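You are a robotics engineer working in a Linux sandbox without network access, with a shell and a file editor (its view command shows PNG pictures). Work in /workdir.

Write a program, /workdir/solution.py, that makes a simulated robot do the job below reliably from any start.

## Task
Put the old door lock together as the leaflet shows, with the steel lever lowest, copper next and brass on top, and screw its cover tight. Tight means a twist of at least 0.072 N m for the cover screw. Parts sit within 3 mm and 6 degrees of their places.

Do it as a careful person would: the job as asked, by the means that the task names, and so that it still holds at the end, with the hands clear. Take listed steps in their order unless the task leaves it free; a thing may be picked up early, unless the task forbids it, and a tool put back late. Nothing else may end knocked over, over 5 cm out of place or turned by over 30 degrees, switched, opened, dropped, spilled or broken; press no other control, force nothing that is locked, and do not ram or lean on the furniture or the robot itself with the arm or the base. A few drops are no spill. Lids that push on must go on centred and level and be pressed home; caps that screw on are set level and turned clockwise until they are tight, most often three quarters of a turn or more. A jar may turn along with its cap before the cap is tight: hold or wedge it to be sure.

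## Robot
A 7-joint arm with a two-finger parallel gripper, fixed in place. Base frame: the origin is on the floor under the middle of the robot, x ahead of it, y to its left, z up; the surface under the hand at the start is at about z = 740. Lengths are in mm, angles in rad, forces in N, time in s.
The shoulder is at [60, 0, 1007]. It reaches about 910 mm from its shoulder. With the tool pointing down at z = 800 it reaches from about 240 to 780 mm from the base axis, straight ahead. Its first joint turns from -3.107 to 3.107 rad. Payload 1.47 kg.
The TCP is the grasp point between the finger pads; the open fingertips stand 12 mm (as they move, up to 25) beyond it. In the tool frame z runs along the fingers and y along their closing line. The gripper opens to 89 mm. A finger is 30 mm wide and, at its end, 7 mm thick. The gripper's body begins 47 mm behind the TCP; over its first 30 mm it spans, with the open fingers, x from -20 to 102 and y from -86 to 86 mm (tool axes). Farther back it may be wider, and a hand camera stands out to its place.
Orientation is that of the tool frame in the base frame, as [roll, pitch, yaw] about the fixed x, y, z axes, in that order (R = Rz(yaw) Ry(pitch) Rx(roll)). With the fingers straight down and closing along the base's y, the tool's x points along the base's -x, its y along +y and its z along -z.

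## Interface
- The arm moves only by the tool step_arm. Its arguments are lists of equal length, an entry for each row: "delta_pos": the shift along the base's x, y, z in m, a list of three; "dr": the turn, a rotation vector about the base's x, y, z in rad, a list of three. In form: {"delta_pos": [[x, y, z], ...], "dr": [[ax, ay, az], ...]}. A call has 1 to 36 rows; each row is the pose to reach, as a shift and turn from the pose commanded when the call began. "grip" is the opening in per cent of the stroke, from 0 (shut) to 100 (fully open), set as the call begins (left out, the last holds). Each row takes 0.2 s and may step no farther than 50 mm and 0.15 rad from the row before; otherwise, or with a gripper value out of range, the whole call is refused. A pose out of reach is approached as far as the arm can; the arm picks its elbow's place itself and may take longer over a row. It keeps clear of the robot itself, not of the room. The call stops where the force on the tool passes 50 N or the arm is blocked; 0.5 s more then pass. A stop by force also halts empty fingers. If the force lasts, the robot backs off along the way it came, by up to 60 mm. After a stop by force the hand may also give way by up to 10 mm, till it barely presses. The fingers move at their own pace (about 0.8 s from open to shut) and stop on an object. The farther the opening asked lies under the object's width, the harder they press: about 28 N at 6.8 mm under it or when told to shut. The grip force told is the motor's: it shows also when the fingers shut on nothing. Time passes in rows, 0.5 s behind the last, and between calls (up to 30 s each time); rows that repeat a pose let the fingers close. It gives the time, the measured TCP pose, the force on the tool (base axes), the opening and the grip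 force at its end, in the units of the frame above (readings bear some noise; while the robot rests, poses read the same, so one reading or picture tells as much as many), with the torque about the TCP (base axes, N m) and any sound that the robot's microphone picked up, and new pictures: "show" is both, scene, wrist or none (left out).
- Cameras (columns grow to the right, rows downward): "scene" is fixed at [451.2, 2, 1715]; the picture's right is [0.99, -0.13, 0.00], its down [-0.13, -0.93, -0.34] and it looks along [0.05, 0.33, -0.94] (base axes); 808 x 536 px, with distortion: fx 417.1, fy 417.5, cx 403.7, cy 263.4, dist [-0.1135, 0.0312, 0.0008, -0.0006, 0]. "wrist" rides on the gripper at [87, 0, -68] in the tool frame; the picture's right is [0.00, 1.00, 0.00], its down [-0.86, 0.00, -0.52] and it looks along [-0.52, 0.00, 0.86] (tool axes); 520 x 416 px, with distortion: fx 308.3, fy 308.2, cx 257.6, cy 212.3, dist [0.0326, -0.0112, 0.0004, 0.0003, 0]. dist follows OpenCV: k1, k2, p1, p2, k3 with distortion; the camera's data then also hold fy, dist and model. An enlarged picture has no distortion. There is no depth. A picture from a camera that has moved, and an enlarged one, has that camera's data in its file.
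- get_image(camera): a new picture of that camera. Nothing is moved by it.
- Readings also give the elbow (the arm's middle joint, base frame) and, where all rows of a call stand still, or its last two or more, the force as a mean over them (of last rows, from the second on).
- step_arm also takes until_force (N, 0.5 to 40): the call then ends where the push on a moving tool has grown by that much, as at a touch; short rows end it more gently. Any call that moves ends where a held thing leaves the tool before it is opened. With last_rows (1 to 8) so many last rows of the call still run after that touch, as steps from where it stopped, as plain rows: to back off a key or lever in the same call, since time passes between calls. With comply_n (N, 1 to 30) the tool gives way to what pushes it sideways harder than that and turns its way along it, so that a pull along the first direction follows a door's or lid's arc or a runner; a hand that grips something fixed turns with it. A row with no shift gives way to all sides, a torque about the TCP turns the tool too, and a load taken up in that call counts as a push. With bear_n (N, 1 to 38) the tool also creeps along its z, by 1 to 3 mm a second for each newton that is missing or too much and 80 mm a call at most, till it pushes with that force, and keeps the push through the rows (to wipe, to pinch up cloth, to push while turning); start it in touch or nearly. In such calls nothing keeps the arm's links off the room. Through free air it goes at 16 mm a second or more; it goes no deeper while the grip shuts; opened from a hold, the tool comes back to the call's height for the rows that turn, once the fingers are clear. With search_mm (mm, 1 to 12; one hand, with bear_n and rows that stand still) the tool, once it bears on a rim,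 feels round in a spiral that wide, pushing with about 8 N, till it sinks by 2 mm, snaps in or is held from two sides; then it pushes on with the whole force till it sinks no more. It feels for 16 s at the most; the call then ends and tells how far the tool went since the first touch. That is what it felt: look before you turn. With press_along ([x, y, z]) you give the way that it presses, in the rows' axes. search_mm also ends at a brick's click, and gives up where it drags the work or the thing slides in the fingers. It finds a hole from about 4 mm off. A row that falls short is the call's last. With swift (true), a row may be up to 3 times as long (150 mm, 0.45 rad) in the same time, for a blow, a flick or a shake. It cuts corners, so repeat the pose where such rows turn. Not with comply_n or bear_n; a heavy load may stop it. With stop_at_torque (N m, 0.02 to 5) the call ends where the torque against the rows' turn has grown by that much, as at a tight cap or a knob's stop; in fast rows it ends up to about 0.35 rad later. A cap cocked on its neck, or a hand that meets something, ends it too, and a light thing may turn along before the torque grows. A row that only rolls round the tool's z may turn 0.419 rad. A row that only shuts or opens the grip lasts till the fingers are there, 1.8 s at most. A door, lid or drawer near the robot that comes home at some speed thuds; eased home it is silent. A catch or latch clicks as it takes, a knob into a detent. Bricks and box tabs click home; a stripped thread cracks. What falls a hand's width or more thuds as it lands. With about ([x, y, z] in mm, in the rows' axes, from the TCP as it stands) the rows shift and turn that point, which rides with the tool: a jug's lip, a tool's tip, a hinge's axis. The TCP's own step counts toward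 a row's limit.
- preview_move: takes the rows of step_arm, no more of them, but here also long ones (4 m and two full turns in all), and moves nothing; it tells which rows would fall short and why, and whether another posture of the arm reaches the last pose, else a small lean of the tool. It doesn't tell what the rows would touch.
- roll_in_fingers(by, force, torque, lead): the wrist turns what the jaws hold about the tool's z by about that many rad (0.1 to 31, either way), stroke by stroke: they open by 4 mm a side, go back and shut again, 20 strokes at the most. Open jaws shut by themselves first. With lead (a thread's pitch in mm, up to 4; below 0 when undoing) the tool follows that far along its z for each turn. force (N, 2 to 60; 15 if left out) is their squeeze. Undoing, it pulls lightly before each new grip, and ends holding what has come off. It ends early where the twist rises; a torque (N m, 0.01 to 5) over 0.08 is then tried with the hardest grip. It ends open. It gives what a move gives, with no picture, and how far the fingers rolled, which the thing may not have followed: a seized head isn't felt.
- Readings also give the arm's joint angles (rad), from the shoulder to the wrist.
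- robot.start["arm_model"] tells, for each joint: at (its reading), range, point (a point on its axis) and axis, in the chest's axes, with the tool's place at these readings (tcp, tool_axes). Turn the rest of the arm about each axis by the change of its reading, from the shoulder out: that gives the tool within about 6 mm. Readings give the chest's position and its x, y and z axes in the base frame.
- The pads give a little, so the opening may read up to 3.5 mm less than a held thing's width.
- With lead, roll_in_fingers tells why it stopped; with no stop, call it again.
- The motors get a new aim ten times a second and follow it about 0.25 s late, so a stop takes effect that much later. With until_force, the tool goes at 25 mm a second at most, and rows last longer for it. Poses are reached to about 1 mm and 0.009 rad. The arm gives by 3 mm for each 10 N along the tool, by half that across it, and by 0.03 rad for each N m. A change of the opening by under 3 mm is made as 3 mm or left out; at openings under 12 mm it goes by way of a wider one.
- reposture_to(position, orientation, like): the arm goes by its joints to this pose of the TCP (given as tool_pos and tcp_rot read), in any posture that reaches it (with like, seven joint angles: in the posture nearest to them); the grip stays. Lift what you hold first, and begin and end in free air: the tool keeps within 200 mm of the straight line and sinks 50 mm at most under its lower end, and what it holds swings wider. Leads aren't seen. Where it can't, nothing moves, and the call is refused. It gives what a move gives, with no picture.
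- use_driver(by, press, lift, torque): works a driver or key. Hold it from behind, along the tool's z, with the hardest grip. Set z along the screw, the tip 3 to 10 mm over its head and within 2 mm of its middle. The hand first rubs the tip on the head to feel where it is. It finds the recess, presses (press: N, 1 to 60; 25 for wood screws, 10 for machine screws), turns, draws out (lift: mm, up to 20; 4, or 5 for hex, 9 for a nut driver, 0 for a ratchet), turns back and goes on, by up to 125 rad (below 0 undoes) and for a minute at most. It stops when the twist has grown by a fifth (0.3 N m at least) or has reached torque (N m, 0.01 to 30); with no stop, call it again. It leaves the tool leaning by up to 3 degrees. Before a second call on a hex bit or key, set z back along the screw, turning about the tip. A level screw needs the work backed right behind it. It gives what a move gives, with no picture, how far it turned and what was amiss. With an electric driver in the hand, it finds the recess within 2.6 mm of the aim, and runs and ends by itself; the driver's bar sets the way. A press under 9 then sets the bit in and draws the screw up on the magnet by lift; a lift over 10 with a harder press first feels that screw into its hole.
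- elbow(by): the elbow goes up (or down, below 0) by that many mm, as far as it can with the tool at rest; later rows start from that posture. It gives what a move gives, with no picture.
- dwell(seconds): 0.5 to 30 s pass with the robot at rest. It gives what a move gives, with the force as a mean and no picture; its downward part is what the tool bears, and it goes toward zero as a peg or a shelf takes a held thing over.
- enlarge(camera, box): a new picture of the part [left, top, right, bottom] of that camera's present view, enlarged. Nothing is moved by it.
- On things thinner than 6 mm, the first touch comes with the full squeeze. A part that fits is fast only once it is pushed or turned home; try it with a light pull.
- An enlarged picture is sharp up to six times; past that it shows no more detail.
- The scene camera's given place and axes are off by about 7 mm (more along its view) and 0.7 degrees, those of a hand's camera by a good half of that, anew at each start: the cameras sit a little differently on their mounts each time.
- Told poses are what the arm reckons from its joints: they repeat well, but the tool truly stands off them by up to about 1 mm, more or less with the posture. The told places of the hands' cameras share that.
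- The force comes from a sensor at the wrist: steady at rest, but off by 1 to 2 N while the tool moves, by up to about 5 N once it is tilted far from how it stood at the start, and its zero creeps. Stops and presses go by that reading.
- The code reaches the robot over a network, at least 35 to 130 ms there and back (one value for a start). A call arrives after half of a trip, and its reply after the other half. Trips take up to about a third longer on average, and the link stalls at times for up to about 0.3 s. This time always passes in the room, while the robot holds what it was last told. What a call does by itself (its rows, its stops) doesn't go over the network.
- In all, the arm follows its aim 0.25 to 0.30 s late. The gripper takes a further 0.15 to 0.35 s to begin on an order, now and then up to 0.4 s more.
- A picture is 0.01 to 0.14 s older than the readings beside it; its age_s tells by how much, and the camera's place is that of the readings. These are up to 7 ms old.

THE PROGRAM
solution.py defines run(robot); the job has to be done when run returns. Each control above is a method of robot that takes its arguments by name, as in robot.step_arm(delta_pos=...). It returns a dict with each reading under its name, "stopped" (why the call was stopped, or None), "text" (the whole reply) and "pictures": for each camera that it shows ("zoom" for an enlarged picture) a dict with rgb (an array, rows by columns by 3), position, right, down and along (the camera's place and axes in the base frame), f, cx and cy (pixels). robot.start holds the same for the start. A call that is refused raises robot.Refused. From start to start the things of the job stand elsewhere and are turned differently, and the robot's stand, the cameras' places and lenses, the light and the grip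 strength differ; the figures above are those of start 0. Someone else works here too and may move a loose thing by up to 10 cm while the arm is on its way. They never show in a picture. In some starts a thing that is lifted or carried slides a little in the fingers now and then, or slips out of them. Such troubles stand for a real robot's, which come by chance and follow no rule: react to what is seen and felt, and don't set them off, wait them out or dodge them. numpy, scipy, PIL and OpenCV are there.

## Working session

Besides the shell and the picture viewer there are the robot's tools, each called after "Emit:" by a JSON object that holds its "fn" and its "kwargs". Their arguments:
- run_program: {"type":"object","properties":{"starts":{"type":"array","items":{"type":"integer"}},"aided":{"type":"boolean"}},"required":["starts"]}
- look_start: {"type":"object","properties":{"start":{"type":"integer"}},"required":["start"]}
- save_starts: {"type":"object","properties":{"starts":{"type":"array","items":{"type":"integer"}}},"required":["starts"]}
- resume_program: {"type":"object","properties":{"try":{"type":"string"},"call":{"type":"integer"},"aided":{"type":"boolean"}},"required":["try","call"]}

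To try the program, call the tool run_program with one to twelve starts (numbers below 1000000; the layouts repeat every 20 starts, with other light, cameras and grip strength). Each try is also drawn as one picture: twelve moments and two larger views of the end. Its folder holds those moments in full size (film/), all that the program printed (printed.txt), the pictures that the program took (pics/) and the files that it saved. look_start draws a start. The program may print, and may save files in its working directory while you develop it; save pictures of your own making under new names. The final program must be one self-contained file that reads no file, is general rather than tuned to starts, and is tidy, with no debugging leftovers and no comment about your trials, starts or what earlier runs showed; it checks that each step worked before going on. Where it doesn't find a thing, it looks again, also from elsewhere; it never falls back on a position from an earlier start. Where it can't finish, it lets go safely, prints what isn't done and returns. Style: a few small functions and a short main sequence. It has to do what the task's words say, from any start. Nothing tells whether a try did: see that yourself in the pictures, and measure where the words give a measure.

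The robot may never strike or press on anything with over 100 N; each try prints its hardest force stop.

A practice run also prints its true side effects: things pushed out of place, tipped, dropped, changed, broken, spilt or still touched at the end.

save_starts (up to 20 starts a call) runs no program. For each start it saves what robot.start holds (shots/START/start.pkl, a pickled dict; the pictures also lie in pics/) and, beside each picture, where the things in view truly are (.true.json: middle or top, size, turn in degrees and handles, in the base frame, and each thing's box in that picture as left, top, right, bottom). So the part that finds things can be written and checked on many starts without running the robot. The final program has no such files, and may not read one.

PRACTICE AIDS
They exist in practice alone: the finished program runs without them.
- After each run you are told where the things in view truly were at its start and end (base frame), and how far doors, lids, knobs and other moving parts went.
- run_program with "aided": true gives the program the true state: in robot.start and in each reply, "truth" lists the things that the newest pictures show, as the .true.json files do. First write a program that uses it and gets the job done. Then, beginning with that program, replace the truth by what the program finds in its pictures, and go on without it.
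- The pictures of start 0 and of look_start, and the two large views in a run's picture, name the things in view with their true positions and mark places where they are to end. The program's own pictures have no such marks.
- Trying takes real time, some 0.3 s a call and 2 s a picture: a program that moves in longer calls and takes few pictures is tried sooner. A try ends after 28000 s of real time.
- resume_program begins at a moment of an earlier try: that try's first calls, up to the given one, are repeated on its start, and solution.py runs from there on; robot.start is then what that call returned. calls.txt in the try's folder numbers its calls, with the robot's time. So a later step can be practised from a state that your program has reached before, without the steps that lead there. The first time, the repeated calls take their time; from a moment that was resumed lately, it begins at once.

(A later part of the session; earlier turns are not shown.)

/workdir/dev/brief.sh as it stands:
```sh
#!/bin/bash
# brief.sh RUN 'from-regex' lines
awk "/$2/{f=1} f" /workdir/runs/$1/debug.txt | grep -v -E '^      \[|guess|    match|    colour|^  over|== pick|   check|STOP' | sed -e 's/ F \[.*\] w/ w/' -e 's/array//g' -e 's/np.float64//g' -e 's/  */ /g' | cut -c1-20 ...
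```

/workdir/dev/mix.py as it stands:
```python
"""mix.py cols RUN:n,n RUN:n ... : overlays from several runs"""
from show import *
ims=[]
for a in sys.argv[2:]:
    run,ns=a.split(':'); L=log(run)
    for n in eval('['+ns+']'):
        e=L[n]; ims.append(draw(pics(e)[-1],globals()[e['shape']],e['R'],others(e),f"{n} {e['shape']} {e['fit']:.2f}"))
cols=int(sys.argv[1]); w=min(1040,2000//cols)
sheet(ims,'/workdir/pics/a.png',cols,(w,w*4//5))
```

```bash
cd /workdir; for s in 40 44 46 49; do echo "#### $s"; dev/brief.sh 027_start$s 'DROP screw' 120 | grep -v "unwind\| -> \| held \|SOUND"; done
```

```text
#### 40
DROP screw share 0.75 at [ 3. 15. 55.]
Mishap with the screw: released
 changes [ 3. 15.] [[0, 10], [-64, 50], [-64, -146], [-248, -54]]
 inspected screw 0.37 (([435.5, 386.8, 785.1]), 'up', ([-0.92, 0.34, 0.21]), -139, 'log', 248) [([436.0, 389.0, 784.0], 83.0, 'tilt', 81, [776.0, 792.0])]
 inspected screw 0.32 (([418.8, 479.3, 782.9]), 'up', ([-0.98, -0.18, 0.07]), -24, 'log', 358) [([436.0, 389.0, 784.0], 83.0, 'tilt', 81, [776.0, 792.0])]
 plan pinch 5 tip [ 3. -3. 17.] pitch -36 slant 20 roll -62 play 9 clash [0, 2, 15] up [-0.92 0.34 0.21]
 lowered 2.46 [-1.15 -0.21] t 401.0 w 13.4
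 shut 0.0
Mishap with the screw: the fingers did not shut on it
 changes [-2. 12.] [[-4, 10], [-64, 50]]
 inspected screw 0.36 (([435.7, 387.1, 784.5]), 'up', ([-0.99, -0. , 0.16]), 158, 'log', 472) [([436.0, 390.0, 784.0], 101.0, 'tilt', 81, [777.0, 791.0])]
 inspected screw 0.19 (([418.2, 479.1, 783.5]), 'up', ([-0.06, 0.31, -0.95]), 118, 'log', 558) [([436.0, 390.0, 784.0], 101.0, 'tilt', 81, [777.0, 791.0])]
 plan pinch 5 tip [ 0. 8. 17.] pitch 54 slant 0 roll 119 play 5 clash [2, 5, 29] up [-0.99 -0. 0.16]
Mishap with the screw: it was no longer where it had been seen
 changes [-2. 13.] [[-4, 10], [-84, -146]]
 inspected screw 0.34 (([436. , 386.9, 784.4]), 'up', ([-0.86, -0.5 , 0.13]), 83, 'log', 680) [([436.0, 390.0, 784.0], 101.0, 'tilt', 81, [777.0, 791.0])]
 plan pinch 5 tip [ 0. 7. -1.] pitch 36 slant 15 roll -55 play 9 clash [0, 4, 21] up [-0.86 -0.5 0.13]
Mishap with the screw: it was no longer where it had been seen
Not done: too many mishaps with the screw
 plan WORK 4 tip [ 0. 0. 48.] pitch 0 slant 0 roll 113 play 9 clash [0, 0, 0] up [ 0. -0.01 1. ]
 lowered -0.36 [-0.31 -0.79] t 633.4 w 12.5
 shut 3.8
== put key 637.3
DROP key share 0.23 at [193. 29. 68.]
Mishap with the key: released
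 changes [193. 29.] [[184, -18], [0, 10], [84, -190]]
 inspected key 0.31 (([543.1, 219.9, 743.3]), 'up', ([ 0.01, 1. , -0.05]), -174, 'log', 834) [([544.0, 220.0, 743.0], -173.0, 'tilt', 90, [739.0, 747.0])]
 found key None [([544.0, 220.0, 743.0], -173.0, 'tilt', 90, [739.0, 747.0])]
Mishap with the key: it was not found
 changes [193. 29.] [[184, -18], [0, 10], [248, 50]]
 inspected key 0.32 (([543.2, 220.1, 743. ]), 'up', ([ 0.01, 1. , -0.05]), -174, 'log', 1023) [([544.0, 220.0, 743.0], -173.0, 'tilt', 90, [739.0, 747.0])]
 found key None [([544.0, 220.0, 743.0], -173.0, 'tilt', 90, [739.0, 747.0])]
Mishap with the key: it was not found
 changes [193. 29.] [[184, -18], [0, 10], [56, -186]]
 inspected key 0.33 (([543.2, 220. , 743.2]), 'up', ([ 0.01, 1. , -0.05]), -174, 'log', 1209) [([544.0, 220.0, 743.0], -173.0, 'tilt', 90, [739.0, 747.0])]
 found key None [([544.0, 220.0, 743.0], -173.0, 'tilt', 90, [739.0, 747.0])]
Mishap with the key: it was not found
Not done: too many mishaps with the key
 plan WORK 50.4 tip [ 0. 0. 50.] pitch 0 slant 0 roll 29 play 9 clash [0, 0, 0] up [ 0. -0.01 1. ]
 lowered -0.14 [0.22 0.28] t 1223.4 w 59.2
 shut 49.9
== put knob 1227.3
DROP knob share 0.23 at [271. 39. 83.]
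Mishap with the knob: released
 changes [271. 39.] [[272, 38], [192, -22], [-4, 10]]
 inspected knob 0.42 (([656. , 204.5, 778.1]), 'up', ([-0.93, -0.03, 0.36]), -50, 'log', 1394) [([656.0, 205.0, 780.0], -45.0, 'tilt', 70, [743.0, 816.0])]
 plan pinch 50.4 tip [ 0. 4. 50.] pitch -27 slant 2 roll -62 play 9 clash [0, 0, 0] up [-0.93 -0.03 0.36]
 lowered -2.92 [1.82 0.25] t 1430.7 w 59.5
 shut 49.9
== put knob 1434.6
 lowered 1.34 [ 1.44 -0.56] t 1456.8 w 49.9
 plan WORK 50.4 tip [ 0. 0. 50.] pitch 0 slant 0 roll 29 play 9 clash [0, 0, 0] up [ 0. -0.01 1. ]
 lowered 0.07 [ 0.05 -0.14] t 1475.0 w 58.9
 shut 49.9
== put knob 1479.4
 lowered 0.55 [0.06 0.17] t 1499.4 w 49.9
#### 44
DROP screw share 0.82 at [-8. 13. 55.]
Mishap with the screw: released
 changes [-8. 13.] [[-12, 2], [-80, -170], [-12, -154], [84, -30]]
 inspected screw 0.6 (([583. , -25.6, 791.2]), 'up', ([0.01, 0.01, 1. ]), 169, 'log', 242) [([584.0, -26.0, 790.0], 30.0, 'tilt', 0, [780.0, 800.0])]
 plan WORK 8.6 tip [ 0. 0. 13.] pitch 0 slant 0 roll 6 play 9 clash [0, 6, 14] up [0.01 0.01 1. ]
 lowered 0.50 [0.27 0.43] t 320.3 w 17.2
 shut 9.2
== put screw 324.1
 lowered -0.59 [-0.59 -0.02] t 338.5 w 9.2
 plan WORK 4 tip [ 0. 0. 48.] pitch 0 slant 0 roll 113 play 9 clash [0, 0, 0] up [ 0. -0. 1.]
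 lowered -0.34 [-0.41 -0.17] t 354.6 w 14.0
 shut 3.9
== put key 358.4
DROP key share 0.69 at [ 85. -11. 68.]
Mishap with the key: released
 changes [ 85. -11.] [[272, -18], [56, -26], [-316, -26], [-16, 18]]
 inspected key 0.41 (([ 549.9, -320.4, 754. ]), 'up', ([ 1. , -0. , 0.03]), -92, 'log', 374) [([551.0, -321.0, 753.0], -93.0, 'tilt', 87, [737.0, 768.0])]
 inspected key 0.08 (([537.3, 223.5, 767.7]), 'up', ([ 0.97, 0. , -0.26]), -172, 'log', 465) [([551.0, -321.0, 753.0], -93.0, 'tilt', 87, [737.0, 768.0])]
 plan GRAB 62.4 tip [-13. -0. 33.] pitch 0 slant 0 roll -130 play 9 clash [0, 0, 1] up [ 1. -0. 0.03]
 lowered -2.53 [ 0.37 -0.6 ] t 584.7 w 70.8
 shut 5.5
== lay key at [ 200. -100.] 0 tilt 109 fall 2 lean 66 roll 124 rest [ 0.01 -1. -0.05]
 lowered 2.55 [ 2.16 -0.16] t 612.5 w 5.5
 changes [ 200. -100.] [[164, -98], [-304, -14]]
 inspected key 0.47 (([ 462.9, -182.3, 754.1]), 'up', ([1. , 0. , 0.03]), 97, 'log', 593) [([463.0, -183.0, 753.0], 97.0, 'tilt', 87, [737.0, 768.0])]
 inspected key 0.15 (([540.3, 234. , 775.7]), 'up', ([ 0.85, -0.07, -0.53]), -4, 'log', 698) [([463.0, -183.0, 753.0], 97.0, 'tilt', 87, [737.0, 768.0])]
 plan pinch 4 tip [ 4. 0. 48.] pitch 63 slant 0 roll 122 play 9 clash [0, 0, 0] up [1. 0. 0.03]
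 lowered -3.28 [-2.82 -0.11] t 776.3 w 13.1
 shut 3.9
== put key 780.4
 lowered 0.82 [-0.17 -0.42] t 803.8 w 3.9
 plan WORK 4 tip [ 0. 0. 48.] pitch 0 slant 0 roll 113 play 9 clash [0, 0, 0] up [ 0. -0. 1.]
 lowered -0.11 [ 0.69 -0.31] t 825.7 w 12.9
 shut 3.9
== put key 829.8
 lowered -0.30 [0.03 0.02] t 846.6 w 3.9
 plan WORK 50.4 tip [ 0. 0. 50.] pitch 0 slant 0 roll 29 play 9 clash [0, 0, 0] up [ 0. -0. 1.]
 lowered -0.24 [0.25 0.27] t 866.8 w 59.1
 shut 49.9
== put knob 870.9
DROP knob share 0.68 at [122. 33. 81.]
Mishap with the knob: released
 changes [122. 32.] [[108, 30], [68, -186], [-24, -126]]
 inspected knob 0.57 (([ 603.1, -139.9, 776. ]), 'up', ([-0.47, -0. , 0.88]), 90, 'log', 882) [([603.0, -141.0, 774.0], -91.0, 'tilt', 28, [729.0, 818.0])]
 plan WORK 50.4 tip [ 0. 0. 50.] pitch 28 slant 0 roll -78 play 9 clash [0, 0, 0] up [-0.47 -0. 0.88]
 lowered -0.27 [-0.08 -0.28] t 1006.8 w 58.9
 shut 49.9
== put knob 1011.2
 lowered 0.65 [-0.01 0.47] t 1032.7 w 49.9
#### 46
DROP screw share 0.64 at [31. 19. 56.]
Mishap with the screw: released
 changes [31. 19.] [[28, 6], [252, 54]]
 inspected screw 0.49 (([457.3, 371.6, 784.6]), 'up', ([-0.98, -0.18, 0.11]), 76, 'log', 294) [([456.0, 370.0, 784.0], 35.0, 'tilt', 81, [776.0, 792.0])]
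 plan GRAB 20.6 tip [ 3. 1. 10.] pitch 0 slant 0 roll -19 play 9 clash [0, 0, 107] up [-0.98 -0.18 0.11]
 lowered -1.03 [-0.18 0.79] t 370.0 w 30.0
 shut 21.3
== lay screw at [200. -40.] -95 tilt 80 fall 0 lean -9 roll 86 rest [-0.99 -0. 0.11]
 lowered 1.72 [-0.3 0.53] t 389.0 w 20.7
 changes [200. -40.] [[200, -38], [28, -42], [76, 34], [-48, -46]]
 inspected screw 0.46 (([543.3, 208.9, 744.3]), 'up', ([-0.99, -0. , 0.11]), -135, 'log', 430) [([543.0, 209.0, 743.0], 122.0, 'tilt', 81, [736.0, 751.0])]
 inspected screw 0.3 (([404. , 353.2, 792.6]), 'up', ([-0.98, 0.18, 0.1 ]), -162, 'log', 512) [([543.0, 209.0, 743.0], 122.0, 'tilt', 81, [736.0, 751.0])]
 inspected screw 0.11 (([526.1, 364. , 770.2]), 'up', ([0.35, 0.45, 0.82]), -154, 'log', 618) [([543.0, 209.0, 743.0], 122.0, 'tilt', 81, [736.0, 751.0])]
 inspected screw 0.56 (([381.2, 391. , 790.8]), 'up', ([-0.93, 0.35, 0.09]), -146, 'log', 732) [([543.0, 209.0, 743.0], 122.0, 'tilt', 81, [736.0, 751.0])]
 plan pinch 8.6 tip [-7. -7. 12.] pitch 63 slant 20 roll -77 play 9 clash [0, 0, 0] up [-0.93 0.35 0.09]
 lowered -2.95 [-2.35 -0.58] t 554.4 w 18.1
 shut 0.0
Mishap with the screw: the fingers did not shut on it
 changes [-42. -25.] [[-48, -42], [-56, 50], [196, -38], [76, 34]]
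 inspected screw 0.54 (([381.1, 390.8, 790.8]), 'up', ([-0.98, 0.17, -0.02]), -127, 'log', 854) [([543.0, 209.0, 743.0], 122.0, 'tilt', 81, [736.0, 751.0])]
 plan pinch 8.6 tip [-0. -4. 18.] pitch 0 slant -10 roll 89 play 9 clash [0, 0, 0] up [-0.98 0.17 -0.02]
 lowered -2.91 [-0.35 -0.43] t 643.3 w 17.7
 shut 0.0
Mishap with the screw: the fingers did not shut on it
 changes [-42. -25.] [[-48, -42], [-40, -6], [8, -46], [64, 34]]
 inspected screw 0.54 (([381.2, 391. , 790.5]), 'up', ([-0.87, 0.49, -0.03]), -131, 'log', 972) [([543.0, 209.0, 743.0], 122.0, 'tilt', 81, [736.0, 751.0])]
 plan pinch 8.6 tip [-0. -4. 18.] pitch 0 slant -15 roll -90 play 9 clash [0, 0, 0] up [-0.87 0.49 -0.03]
 lowered -2.41 [-0.29 0.18] t 731.4 w 17.3
 shut 0.0
Mishap with the screw: the fingers did not shut on it
Not done: too many mishaps with the screw
 plan WORK 4 tip [ 0. 0. 48.] pitch 0 slant 0 roll 113 play 9 clash [0, 0, 0] up [-0. -0.01 1. ]
 lowered -0.57 [-0.18 0.31] t 755.2 w 12.7
 shut 4.0
== put key 759.2
DROP key share 0.80 at [ 59. -22. 68.]
Mishap with the key: released
== put key 767.7
 lowered 23.63 [-2.03 0.88] t 780.6 w 4.0
 plan WORK 4 tip [ 0. 0. 48.] pitch 0 slant -1 roll 113 play 9 clash [0, 0, 0] up [-0. -0.01 1. ]
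 lowered -0.09 [0.41 0.3 ] t 825.6 w 12.7
 shut 4.0
== put key 829.4
 lowered 17.90 [-0.18 -0.03] t 843.4 w 4.0
 lowered 17.17 [ 0.05 -0.11] t 871.5 w 4.0
 lowered 16.71 [-0.08 0.05] t 899.4 w 4.0
Mishap with the key: it does not go in
== put key 919.7
 lowered 1.97 [-0.04 -0.38] t 935.4 w 4.0
 plan WORK 4 tip [ 0. 0. 48.] pitch 0 slant -1 roll 113 play 9 clash [0, 0, 0] up [-0. -0.01 1. ]
 lowered -0.39 [ 0.77 -0.35] t 959.9 w 12.7
 shut 4.0
== put key 964.0
 lowered 17.89 [-0.19 0.65] t 977.5 w 4.0
 lowered 17.43 [-0.86 -0.3 ] t 1005.9 w 4.0
 lowered 17.00 [-0.32 0.43] t 1033.9 w 4.0
Mishap with the key: it does not go in
== put key 1054.2
 lowered 1.10 [0.28 0.13] t 1071.0 w 4.0
 plan WORK 4 tip [ 0. 0. 48.] pitch 0 slant -1 roll 113 play 9 clash [0, 0, 0] up [-0. -0.01 1. ]
 lowered 0.34 [-0.25 -0.69] t 1095.9 w 12.7
 shut 4.0
== put key 1100.0
 lowered 17.72 [-0.03 0.79] t 1113.5 w 4.0
 lowered 17.28 [0.3 0.21] t 1141.9 w 4.0
 lowered 17.08 [-0.2 0.51] t 1170.1 w 4.0
Mishap with the key: it does not go in
== put key 1190.4
 lowered -0.70 [-0.28 0.34] t 1207.0 w 4.0
Not done: too many mishaps with the key
 plan WORK 50.4 tip [ 0. 0. 50.] pitch 0 slant 0 roll 29 play 9 clash [0, 0, 0] up [-0. -0.01 1. ]
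 lowered 0.16 [-0.1 -0.95] t 1227.3 w 59.3
 shut 50.0
== put knob 1231.5
DROP knob share 0.70 at [122. 33. 102.]
Mishap with the knob: released
 changes [122. 33.] [[120, 34], [28, -30], [252, 74]]
 inspected knob 0.72 (([537.2, 316.2, 780.6]), 'up', ([ 0. , -0.01, 1. ]), 6, 'log', 1245) [([537.0, 316.0, 777.0], -45.0, 'tilt', 0, [740.0, 814.0])]
 plan WORK 50.4 tip [ 0. 0. 50.] pitch 0 slant 1 roll -24 play 9 clash [0, 0, 0] up [ 0. -0.01 1. ]
 lowered -0.42 [-0.26 -0.11] t 1363.7 w 58.7
 shut 50.0
== put knob 1367.6
 lowered 29.18 [ 2.94 -0.54] t 1382.0 w 50.0
#### 49
DROP screw share 0.12 at [145. 36. 55.]
Mishap with the screw: released
 changes [145. 36.] [[144, 42], [68, -34], [296, -34], [-12, -126]]
 inspected screw 0.43 (([555.8, 308.6, 765.1]), 'up', ([-1. , 0.03, 0.05]), 113, 'log', 307) [([559.0, 310.0, 767.0], -14.0, 'tilt', 81, [760.0, 774.0])]
 plan pinch 8.6 tip [-3. -3. 27.] pitch 36 slant -2 roll 49 play 9 clash [0, 0, 18] up [-1. 0.03 0.05]
 lowered 4.96 [ 3.35 -0.4 ] t 355.3 w 17.7
Mishap with the screw: something was in the way of the fingers
 changes [141. 42.] [[140, 42], [252, 50]]
 inspected screw 0.41 (([555.8, 308.5, 764.3]), 'up', ([-0.98, 0.18, 0.06]), 150, 'log', 447) [([559.0, 310.0, 767.0], -14.0, 'tilt', 81, [760.0, 774.0])]
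 plan pinch 8.6 tip [ 0. 2. 26.] pitch 27 slant -10 roll 49 play 9 clash [0, 1, 13] up [-0.98 0.18 0.06]
 lowered 3.26 [1.32 0.31] t 453.0 w 17.1
 shut 0.0
Mishap with the screw: the fingers did not shut on it
 changes [141. 42.] [[140, 46], [84, -42], [-72, -162], [-52, -14]]
 inspected screw 0.43 (([557.2, 309.7, 765.8]), 'up', ([-0.86, 0.5 , 0.08]), 161, 'log', 592) [([560.0, 311.0, 767.0], -13.0, 'tilt', 81, [760.0, 774.0])]
 plan pinch 8.6 tip [ 0. 1. 13.] pitch -18 slant 15 roll 45 play 9 clash [0, 0, 15] up [-0.86 0.5 0.08]
 lowered -1.82 [ 0.38 -0.12] t 569.5 w 17.7
 shut 9.3
== lay screw at [180. -20.] 5 tilt 83 fall 0 lean -21 roll -153 rest [-0. 0.99 0.11]
 lowered 2.51 [-0.75 0.01] t 597.8 w 9.3
 changes [180. -20.] [[180, -22], [252, 50], [-224, -102]]
 inspected screw 0.34 (([537.7, 234.7, 741.3]), 'up', ([-0.98, 0.01, 0.19]), -130, 'log', 721) [([540.0, 235.0, 743.0], 139.0, 'tilt', 80, [737.0, 750.0])]
 inspected screw 0.14 (([195.7, 459.6, 752.6]), 'up', ([ 0.01, 0.29, -0.96]), 73, 'log', 813) [([540.0, 235.0, 743.0], 139.0, 'tilt', 80, [737.0, 750.0])]
 plan pinch 8.6 tip [ 0. 10. 13.] pitch 63 slant 0 roll 26 play 9 clash [0, 0, 0] up [-0.98 0.01 0.19]
 lowered 3.02 [ 2.8 -0.19] t 717.9 w 17.1
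 shut 8.7
== put screw 721.9
Mishap with the screw: the arm fell short
== put screw 727.1
 lowered 48.63 [ 1.37 -0.86] t 734.7 w 8.7
Not done: too many mishaps with the screw
 plan WORK 4 tip [ 0. 0. 48.] pitch 0 slant 0 roll 113 play 9 clash [0, 0, 0] up [ 0. -0. 1.]
 lowered -0.04 [-0.45 -0.26] t 759.7 w 13.5
 shut 3.9
== put key 763.9
DROP key share 0.18 at [194. 27. 68.]
Mishap with the key: released
 changes [194. 27.] [[148, 18], [336, -6]]
 inspected key 0.44 (([536.2, 303.8, 764.1]), 'up', ([ 0.86, -0.01, -0.51]), 140, 'log', 938) [([538.0, 304.0, 765.0], 139.0, 'tilt', 120, [736.0, 793.0])]
 plan GRAB 23.9 tip [-16. -3. 52.] pitch 0 slant 0 roll 130 play 9 clash [0, 2, 33] up [ 0.86 -0.01 -0.51]
 lowered -2.19 [0.26 0.4 ] t 914.8 w 33.3
 shut 13.5
== lay key at [200. -40.] 0 tilt 72 fall 0 lean 51 roll 53 rest [ 0.01 -1. -0.05]
 lowered 1.02 [ 0.81 -0.13] t 934.5 w 5.7
 changes [200. -40.] [[196, -42]]
 inspected key 0.32 (([533.5, 205.4, 751.8]), 'up', ([ 1. , -0. , 0.03]), -105, 'log', 1066) [([535.0, 205.0, 753.0], -105.0, 'tilt', 87, [737.0, 768.0])]
 found key None [([535.0, 205.0, 753.0], -105.0, 'tilt', 87, [737.0, 768.0])]
Mishap with the key: it was not found
 changes [200. -40.] [[196, -42]]
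 inspected key 0.39 (([533.8, 205.2, 751.7]), 'up', ([ 1. , -0. , 0.03]), -104, 'log', 1187) [([535.0, 205.0, 753.0], -105.0, 'tilt', 87, [737.0, 768.0])]
 plan GRAB 61.1 tip [-13. 0. 33.] pitch 0 slant 0 roll 119 play 9 clash [0, 0, 0] up [ 1. -0. 0.03]
 lowered -2.40 [1.22 1.24] t 1174.0 w 69.6
 shut 14.7
== lay key at [200. -60.] 0 tilt 66 fall 0 lean 66 roll 112 rest [ 0.01 -1. -0.05]
 lowered 13.03 [11.99 0.13] t 1188.4 w 14.7
 changes [200. -60.] [[184, -50], [232, 38]]
 inspected key 0.39 (([512.8, 217.7, 743.1]), 'up', ([ 0.01, 1. , -0.05]), -157, 'log', 1345) [([516.0, 219.0, 743.0], -153.0, 'tilt', 90, [739.0, 747.0])]
 plan pinch 28 tip [ 0. 11. 60.] pitch 63 slant 0 roll 89 play 9 clash [0, 0, 0] up [ 0.01 1. -0.05]
 lowered -1.48 [-1.2 0.02] t 1324.1 w 37.2
 shut 25.5
 changes [172. -51.] [[168, -46]]
 inspected key 0.4 (([508.5, 230.5, 742.5]), 'up', ([ 0.07, 1. , -0.01]), -151, 'log', 1492) [([511.0, 232.0, 743.0], -152.0, 'tilt', 90, [739.0, 747.0])]
 plan pinch 28 tip [ 0. 8. 43.] pitch 45 slant 4 roll -87 play 9 clash [0, 0, 1] up [ 0.07 1. -0.01]
 lowered -0.10 [-0.24 -0.03] t 1454.0 w 37.2
 shut 27.9
== lay key at [200. -60.] -100 tilt 17 fall 23 lean -63 roll -71 rest [ 0.01 -1. -0.05]
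 lowered -3.51 [ 3.15 -0.43] t 1469.0 w 27.9
 changes [200. -60.] [[228, -46], [160, -18]]
 inspected key 0.43 (([568.2, 174.3, 742.4]), 'up', ([ 0.01, 1. , -0.05]), 58, 'log', 1642) [([571.0, 174.0, 743.0], 58.0, 'tilt', 90, [739.0, 747.0])]
 plan pinch 28 tip [ 0. 10. 62.] pitch 54 slant 0 roll -48 play 9 clash [0, 2, 5] up [ 0.01 1. -0.05]
 lowered -1.00 [-0.66 0.31] t 1617.3 w 36.3
 shut 27.9
== lay key at [260. -80.] -100 tilt 164 fall 38 lean -51 roll 109 rest [ 0.01 -1. -0.05]
 lowered -3.96 [2.74 0.12] t 1636.8 w 27.9
 changes [260. -80.] [[236, -66]]
 inspected key 0.44 (([532.8, 170.9, 743.3]), 'up', ([ 0.01, -1. , -0.05]), -116, 'log', 1798) [([536.0, 172.0, 743.0], -120.0, 'tilt', 90, [739.0, 747.0])]
 plan pinch 28 tip [ 0. -4. 46.] pitch -27 slant 0 roll -43 play 9 clash [0, 0, 0] up [ 0.01 -1. -0.05]
 lowered -1.73 [ 0.78 -0.02] t 1749.6 w 36.9
 shut 0.0
Mishap with the key: the fingers did not shut on it
Not done: too many mishaps with the key
 plan WORK 50.4 tip [ 0. 0. 50.] pitch 0 slant 0 roll 29 play 9 clash [0, 0, 0] up [ 0. -0. 1.]
 lowered -0.04 [0.02 0.28] t 1770.5 w 59.1
 shut 50.1
== put knob 1775.2
DROP knob share 0.80 at [91. 31. 82.]
Mishap with the knob: released
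 changes [91. 32.] [[104, 30], [196, -46], [76, -122], [-68, -178]]
 inspected knob 0.59 (([526. , 320.8, 774.1]), 'up', ([-0.89, 0.13, 0.44]), -30, 'log', 1953) [([528.0, 321.0, 777.0], -28.0, 'tilt', 65, [735.0, 819.0])]
 plan WORK 50.4 tip [ 0. 0. 50.] pitch 63 slant 7 roll 112 play 9 clash [0, 0, 0] up [-0.89 0.13 0.44]
 lowered -0.23 [ 0.19 -0.43] t 1913.7 w 58.8
 shut 50.1
== put knob 1917.7
```

```bash
cd /workdir/dev; grep -A14 "plan GRAB 20.6" ../runs/027_start46/debug.txt | cut -c1-170; grep -h "left the tool" -B400 ../runs/01[58]_*/debug.txt ../runs/024_*/debug.txt | grep -h "^Mishap.*left the tool" | sed 's/:.*//' | sort | uniq -c; python mix.py 3 027_start46:294,295,296,297,303,732
```

```text
   plan GRAB 20.6 tip [ 3.  1. 10.] pitch 0 slant 0 roll -19 play 9 clash [0, 0, 107] up [-0.98 -0.18  0.11]
      [304] SCREW fit 0.51 at [25. 15. 23.] moved [-0.18 -0.61  0.02] [-0.99 -0.18  0.11] 0.1s
      [305] SCREW fit 0.52 at [26. 14. 23.] moved [ 0.14 -0.2   0.02] [-0.04 -0.01  0.  ] 0.1s
   lowered -1.03 [-0.18  0.79] t 370.0 F [-0.1, 0.1, 0.6] M [-0.04, 0.03, 0.0] w 30.0
   shut 21.3
      [306] SCREW fit 0.51 at [26. 14. 63.] moved [ 0.29  0.12 -0.1 ] [ 0.11  0.03 -0.  ] 0.1s
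      [307] SCREW fit 0.51 at [26. 14. 62.] moved [-0.23 -0.41 -0.52] [ 0.22 -0.13  0.33] 0.1s
      [308] SCREW fit 0.51 at [26. 14. 62.] moved [-0.01 -0.03 -0.01] [ 0.07  0.   -0.  ] 0.1s
      [309] SCREW fit 0.53 at [26. 14. 62.] moved [-0.14 -0.23 -0.31] [ 0.21 -0.03 -0.02] 0.1s
      [310] SCREW fit 0.52 at [26. 14. 62.] moved [-0.   -0.02 -0.02] [0.06 0.   0.  ] 0.1s
   held [0.23 0.22 0.1 ] [-0.01 -0.01  0.11] t 373.9 F [0.2, 0.3, 0.0] M [-0.03, 0.02, 0.0] w 20.7
== lay screw at [200. -40.] -95 tilt 80 fall 0 lean -9 roll 86 rest [-0.99 -0.    0.11]
   lowered 1.72 [-0.3   0.53] t 389.0 F [0.0, 0.7, 0.2] M [-0.1, 0.02, -0.01] w 20.7
== pick screw 392.7
      [311] SCREW fit 0.10 at [156.  40.   6.] moved [0.44 0.47 0.67] [ 0.04 -0.    0.01] 0.1s
      1 Mishap with the brass lever
      1 Mishap with the copper lever
      1 Mishap with the dead bolt
      1 Mishap with the latch bolt
      1 Mishap with the screw
      1 Mishap with the screwdrivergrep: ../runs/01[58]_*/debug.txt: No such file or directory
```

View /workdir/pics/a.png

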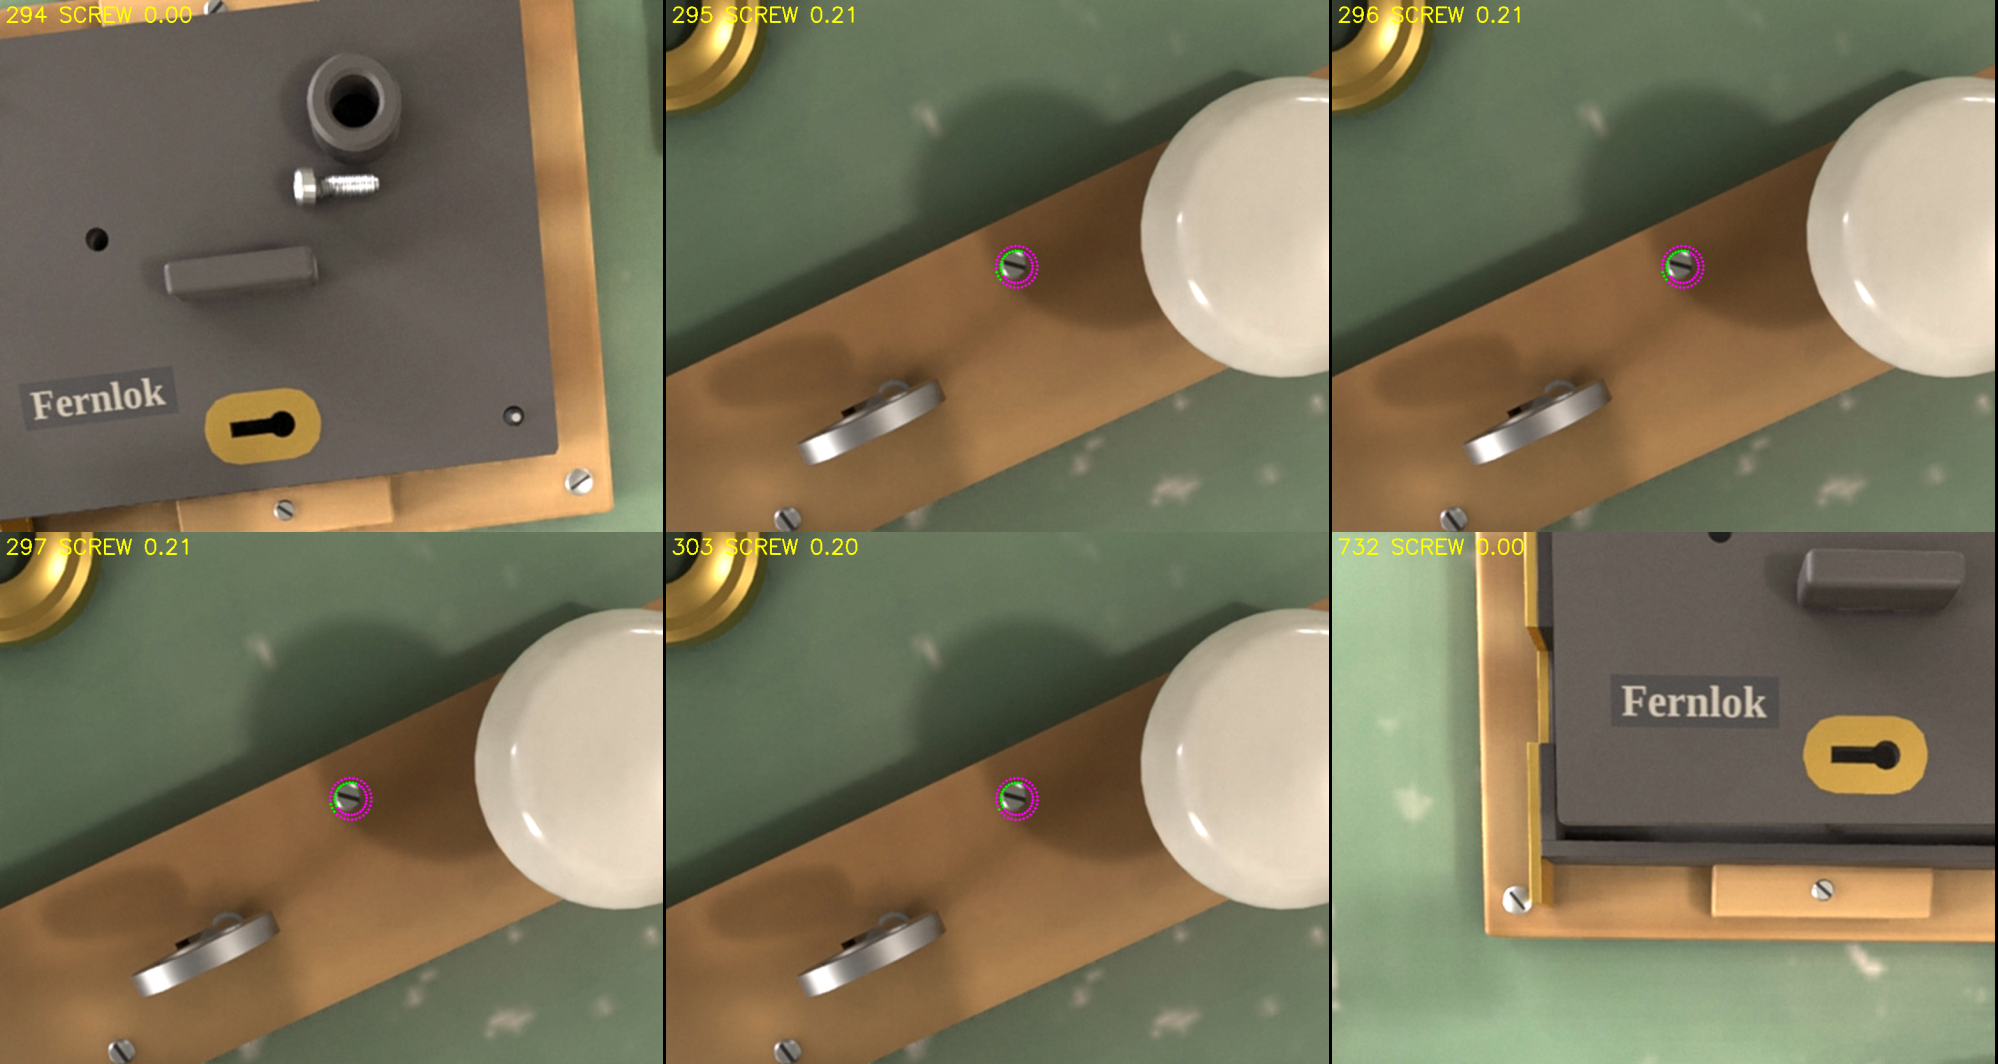

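```bash
cd /workdir; wc -l src/*.py; cat build.sh; cat src/a_shapes.py
```

```text
  279 src/a_shapes.py
  154 src/b_vision.py
  182 src/c_arm.py
  787 src/d_job.py
   89 src/debug.py
   35 src/drop.py
   64 src/exp1.py
   32 src/exp2.py
   19 src/exp3.py
   37 src/flip.py
   45 src/trial.py
 1723 total
#!/bin/bash
cd /workdir/src; cat a_shapes.py b_vision.py c_arm.py d_job.py "$@" > ../solution.py; python3 -m py_compile ../solution.py && wc -l ../solution.py
"""Puts the old door lock together as its leaflet shows.

Every part is found by fitting a model of its edges to pictures of the wrist camera, measured again
in the fingers just over its place, let down until it touches, and checked by depth and by sight.
Lengths are in mm, angles in degrees, poses are 4 x 4 matrices in the base frame.
"""
from collections import namedtuple
from contextlib import suppress
from dataclasses import dataclass, field
from functools import cached_property
from itertools import cycle, product

import cv2
import numpy as np
from numpy.linalg import inv, norm
from scipy.ndimage import center_of_mass, maximum_filter1d
from scipy.optimize import least_squares
from scipy.spatial import ConvexHull
from scipy.spatial.transform import Rotation


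# ---------------------------------------------------------------- poses and solids

X, Y, UP = np.eye(3)


def pose(x=0, y=0, z=0, *turn):
    """A shift, and a turn given as a rotation vector."""
    T = np.eye(4)
    T[:3, 3] = x, y, z
    if turn:
        T[:3, :3] = Rotation.from_rotvec(turn, degrees=True).as_matrix()
    return T


def spin(angle):
    return pose(0, 0, 0, 0, 0, angle)


def raised(T, height):
    return pose(0, 0, height) @ T


def turn_of(T):
    return Rotation.from_matrix(T[:3, :3]).as_rotvec(degrees=True)


def apply(T, points):
    return np.asarray(points, float) @ T[:3, :3].T + T[:3, 3]


def unit(v):
    return v / np.maximum(norm(v, axis=-1, keepdims=True), 1e-9)


def angle_between(a, b):
    return np.degrees(np.arccos(np.clip((a * b).sum(-1), -1, 1)))


def swing(a, b):
    """The rotation vector that takes direction a to direction b."""
    return unit(np.cross(a, b)) * angle_between(a, b)


def bearing(v):
    return np.degrees(np.arctan2(v[1], v[0]))


def wrap(angle, period=360):
    return (angle + period / 2) % period - period / 2


def rect(x0, x1, y0, y1):
    return np.array([(x0, y0), (x1, y0), (x1, y1), (x0, y1)], float)


def oval(x, y, width, height=None):
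    a = np.linspace(0, 2 * np.pi, 32, endpoint=False)
    return np.c_[x + np.cos(a) * width / 2, y + np.sin(a) * (height or width) / 2]


def loft(*levels):
    """A body through (outline, z) levels; outlines run anticlockwise."""
    return np.array([np.c_[outline, np.full(len(outline), z)] for outline, z in levels], float)


def prism(outline, z0, z1):
    return loft((outline, z0), (outline, z1))


def box(x0, x1, y0, y1, z0, z1):
    return prism(rect(x0, x1, y0, y1), z0, z1)


def bar(x0, x1, half, height, bevel=0):
    """A box along x with its lower edges chamfered."""
    return loft((rect(x0, x1, 1.2 - half, half - 1.2), 0), (rect(x0, x1, -half, half), 2),
                (rect(x0 + bevel, x1, -half, half), height))


def lathe(x, y, *profile):
    """A round body through (diameter, z) levels."""
    return loft(*[(oval(x, y, diameter), z) for diameter, z in profile])


def rod(x, y, diameter, z0, z1):
    return lathe(x, y, (diameter, z0), (diameter, z1))


def upright(body):
    return body[..., [0, 2, 1]] * [1, -1, 1]


def edges(body, sign):
    """Each edge of a body as its two ends and the normals of its two faces."""
    after = np.roll(body, -1, 1)
    sides = sign * unit(np.cross(after[:-1] - body[1:], after[1:] - body[:-1]))
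    cap = np.broadcast_to(unit(np.cross(body[0], after[0]).sum(0)), body[:1].shape)
    faces = np.concatenate([-cap, sides, cap])
    rings = np.stack([body, after, faces[:-1], faces[1:]], 2)
    ribs = np.stack([body[:-1], body[1:], np.roll(sides, 1, 1), sides], 2)
    return np.concatenate([rings.reshape(-1, 4, 3), ribs.reshape(-1, 4, 3)])


class Shape:
    """Points along the edges of some bodies, and a grid of cells that tells what they hide."""

    def __init__(self, solids, holes=(), cell=0.5):
        self.cell, bodies = cell, [(body, 1) for body in solids] + [(body, -1) for body in holes]
        found = np.concatenate([edges(*body) for body in bodies])
        counts = np.ceil(norm(found[:, 1] - found[:, 0], axis=1) / (3 * cell) + 1e-6).astype(int)
        shares = np.concatenate([(np.arange(n) + 0.5) / n for n in counts])[:, None]
        found = np.repeat(found, counts, 0)
        self.points = found[:, 0] + shares * (found[:, 1] - found[:, 0])
        self.steps = (found[:, 1] - found[:, 0]) / np.repeat(counts, counts)[:, None]
        self.normals = found[:, 2:]
        self.low, self.high = self.points.min(0) - 2 * cell, self.points.max(0) + 2 * cell
        self.bounds = self.low, self.high
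        self.middle, self.radius = (self.low + self.high) / 2, norm(self.high - self.low) / 2
        self.cells = np.zeros(np.ceil((self.high - self.low) / cell).astype(int) + 1, np.uint8)
        for body, sign in bodies:
            self.fill((body - self.low) / cell, int(sign > 0))

    def fill(self, body, value):
        axis = np.ptp(body[0], axis=0).argmin()
        body = body[np.argsort(body[:, 0, axis])]
        levels, layers = body[:, 0, axis], np.moveaxis(self.cells, axis, 0)
        for k in range(int(levels[0] + 0.99), int(levels[-1] + 1.01)):
            place = np.interp(k, levels, np.arange(len(levels)))
            i = min(int(place), len(levels) - 2)
            outline = np.delete(body[i] + (place - i) * (body[i + 1] - body[i]), axis, 1)
            corners = np.rint(outline[:, ::-1] * 16).astype(np.int32)
            layers[k] = cv2.fillPoly(layers[k].copy(), [corners], value, shift=4)

    def at(self, T):
        return apply(T, self.points[::2])

    @cached_property
    def hull(self):
        return self.points[ConvexHull(self.points).vertices]

    @cached_property
    def faces(self):
        """The normals of its hull, each divided by its face's distance from the centre of mass."""
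        planes = ConvexHull(self.hull - self.low - self.cell * np.array(center_of_mass(self.cells))).equations
        return planes[:, :3] / -planes[:, 3:]

    def centred(self, T):
        return pose(*-apply(T, self.middle)[:2]) @ T

    def set_down(self, T):
        """The pose T, shifted till the shape stands on the origin."""
        return raised(self.centred(T), -apply(T, self.hull)[:, 2].min())

    def settled(self, ups):
        """For each direction in which it is stood up, the one that points up once it has toppled to rest."""
        for _ in range(8):
            ups = -unit(self.faces[(ups @ self.faces.T).argmin(1)])
        return ups

    def toppled(self, T):
        """The pose in which it comes to rest on the origin when it is stood there turned as T."""
        return self.set_down(pose(0, 0, 0, *swing(T[:3, :3] @ self.settled(T[2:3, :3])[0], UP)) @ T)

    def holds(self, points):
        i = np.clip(np.rint((points - self.low) / self.cell).astype(int), 0, np.array(self.cells.shape) - 1)
        return self.cells[i[..., 0], i[..., 1], i[..., 2]] > 0

    def hides(self, points, eye):
        rays = eye - points + 1e-6
        a, b = (self.low - points) / rays, (self.high - points) / rays
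        first = np.maximum(np.minimum(a, b).max(1), 2 * self.cell / norm(rays, axis=1))
        last = np.minimum(np.maximum(a, b).min(1), 1)
        hit = last > first
        shares = np.linspace(first[hit], last[hit], 30)[..., None]
        hit[hit] = self.holds(points[hit] + shares * rays[hit]).any(0)
        return hit

    def outline(self, T, eye, others=()):
        """The edge points that show from the eye, past the (shape, pose) pairs in others."""
        own_eye = apply(inv(T), eye)
        front = np.einsum('nkc,nc->nk', self.normals, own_eye - self.points) > 0
        sharp = (self.normals[:, 0] * self.normals[:, 1]).sum(1) < 0.8
        i = np.flatnonzero((front[:, 0] != front[:, 1]) | (sharp & front[:, 0]))
        points = self.points[i] + 1.4 * self.cell * unit((self.normals[i] * front[i, :, None]).sum(1))
        hidden = self.hides(points, own_eye)
        for shape, place in others:
            hidden |= shape.hides(apply(inv(place) @ T, points), apply(inv(place), eye))
        return i[~hidden]


# ---------------------------------------------------------------- the lock

FLOOR = 21  # the case's frame has its origin on its floor, this far over the bench
DOWELS = (-60, 49), (64, -47)
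SCREW_AT, PIVOT_AT, HUB_AT, KEY_AT = (-36, 9), (30, -16), (32, 30), (4, -42)


def case_shape():
    wall = [(-75, -58), (75, -58), (75, 58), (-75, 58), (-75, 39.8), (-71, 39.8), (-71, 54), (71, 54),
            (71, -54), (-71, -54), (-71, -29.9), (-75, -29.9)]
    jig = [box(-95, 95, -78, 78, -FLOOR, -4), box(-30, 30, 58, 72, -4, 6.5), box(-30, 30, -72, -58, -4, 6.5)]
    shell = [box(-75, 75, -58, 58, -4, 0), prism(wall, 0, 16), box(-75, -71, -2.1, 20.1, 0, 16)]
    face = [box(-78, -75, a, b, -4, 16) for a, b in ((-70, -29.9), (-2.1, 20.1), (39.8, 70))]
    fittings = [rod(*SCREW_AT, 11, 0, 16), lathe(*PIVOT_AT, (6, 0), (6, 13), (3.6, 16)),
                rod(*HUB_AT, 27.2, 0, 3.2), rod(*KEY_AT, 12, 0, 2.6), box(0, 3, 22, 38, 0, 6.7),
                rod(23.5, 13.5, 4, 0, 11), rod(40.5, 13.5, 4, 0, 11),
                box(-18, -14, 21.3, 26.3, 0, 10), box(-18, -14, 33.7, 38.7, 0, 10)]
    for dowel in DOWELS:
        fittings += [rod(*dowel, 9, 0, 16), lathe(*dowel, (4.4, 16), (4.4, 20), (2.2, 22.2))]
    holes = [rod(*SCREW_AT, 5, 4, 16), rod(*HUB_AT, 22.8, 0, 3.2), rod(*KEY_AT, 7.2, 0, 2.6)]
    return Shape(jig + shell + face + fittings, holes)


def lever_shape(belly, gate):
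    outline = [(-70, -12), (-42, -12), (-32, -belly), (-18, -belly), (-8, -12), (5, -10), (10, -4), (10, 4),
               (5, 10), (-8, 12), (-70, 12)]
    window = [(-61.8, -4.35), (-40.1, -4.35), (-40.1, 4.35), (-48, 4.35), (-48, gate), (-53.7, gate),
              (-53.7, 4.35), (-61.8, 4.35)]
    return Shape([prism(outline, 0, 3)], [prism(window, 0, 3), rod(0, 0, 6.8, 0, 3)])


def keyhole(x, y):
    a = np.linspace(-2.5, 2.5, 15)
    return np.r_[np.c_[np.cos(a), np.sin(a)] * 3.4, [(-13.3, 1.95), (-13.3, -1.95)]] + (x, y)


def cover_shape():
    solids = [box(-75, 75, -58, 58, 0, 3.2), box(-18, 17.3, -8, -1, 3.2, 15),
              lathe(*HUB_AT, (22, 3.2), (22, 13), (20, 15))]
    holes = [rod(*HUB_AT, 12, 0, 15), rod(*SCREW_AT, 5.6, 0, 3.2), prism(keyhole(*KEY_AT), 0, 3.5)]
    return Shape(solids, holes + [rod(*dowel, 5.2, 0, 3.2) for dowel in DOWELS])


CASE, COVER = case_shape(), cover_shape()
HUB = Shape([rod(0, 0, 22, 0, 15.3), rod(0, 0, 15.6, 15.3, 18.8), box(-3, 3, -19.5, 19.5, 5.8, 13.8)],
            [box(-4.2, 4.2, -4.2, 4.2, 0, 18.8)])
DEAD_BOLT = Shape([bar(-65.5, -31.6, 12.85, 14.1), box(-31.6, 65.5, -10, 10, 0, 3),
                   lathe(-0.6, 0, (5, 3), (5, 13), (3, 15))], [box(44.5, 56.4, -3.5, 3.5, 0, 3)])
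LATCH = Shape([bar(-42, -6.4, 9, 14.5, bevel=10.6), bar(-6.4, 36.5, 3.05, 8), bar(36.5, 41.9, 11.05, 12.5)])
SCREW = Shape([rod(0, 0, 5, 0, 15.5), lathe(0, 0, (8.6, 15.5), (8.6, 18.7), (6.6, 20))])
ROSE = Shape([lathe(0, 0, (46, 0), (46, 7.5), (42, 9.3), (30, 11.1))],
             [lathe(0, 0, (25.4, 0), (23.1, 1.5), (23.1, 11.1))])
KEY = Shape([lathe(0, 0, (3.6, 0), (6, 2), (6, 45)), rod(0, 0, 8, 23, 25.4), box(-12.5, -2.9, -1.5, 1.5, 5.6, 13.6),
             upright(prism(oval(0, 55, 28, 22), -2, 2))], [upright(prism(oval(0, 55, 17, 11), -2, 2))])
KNOB = Shape([lathe(0, 0, (4, 0), (7, 1.6)), box(-4, 4, -4, 4, 1.6, 27.5), rod(0, 0, 17.8, 27.5, 45),
              lathe(0, 0, (18, 45), (43, 51.4), (45.6, 52.8), (50.2, 58.3), (50.2, 59.7), (39.5, 70.3), (36.5, 71.4),
                    (20, 73.6))])
DRIVER = Shape([lathe(0, 0, *profile)[..., [2, 0, 1]] for profile in (
    [(1.8, 0), (5.2, 2), (6, 3.8), (6, 15.7)], [(6, 15.7), (6, 100)],
    [(12, 100), (20, 101.7), (24.3, 104.5), (26.3, 109.5), (24.4, 119), (25, 126)],
    [(25, 126), (30.3, 141), (32.2, 153), (33, 195), (27, 200), (14, 203.5)])])
RACK = Shape([box(-100, 100, -25, 25, 0, 24)],
             [rod(-80, 0, 5.6, 16, 24.4), prism(keyhole(-15, 0), 4, 24.4), rod(65, 0, 11.8, 4, 24.4)])
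TRAY = Shape([box(-50, 50, -80, 80, 0, 5)])
RAILS = Shape([box(-37, -29, -80, 80, 5, 14), box(29, 37, -80, 80, 5, 14)])
LEAFLET = Shape([loft(*[(rect(-210, 210, 0.52 * z, 193 - z / 5), z) for z in np.linspace(0, 266, 25)])], cell=1.5)
FINGER = Shape([box(-15.5, 15.5, -0.3, 7.5, 0, 41), loft((rect(-7, 7, 0, 14), 7), (rect(-8, 8, 0, 15), 35)),
                loft((rect(-16, 16, -1, 14), 41), (rect(-18, 18, -1, 45), 75))])
```

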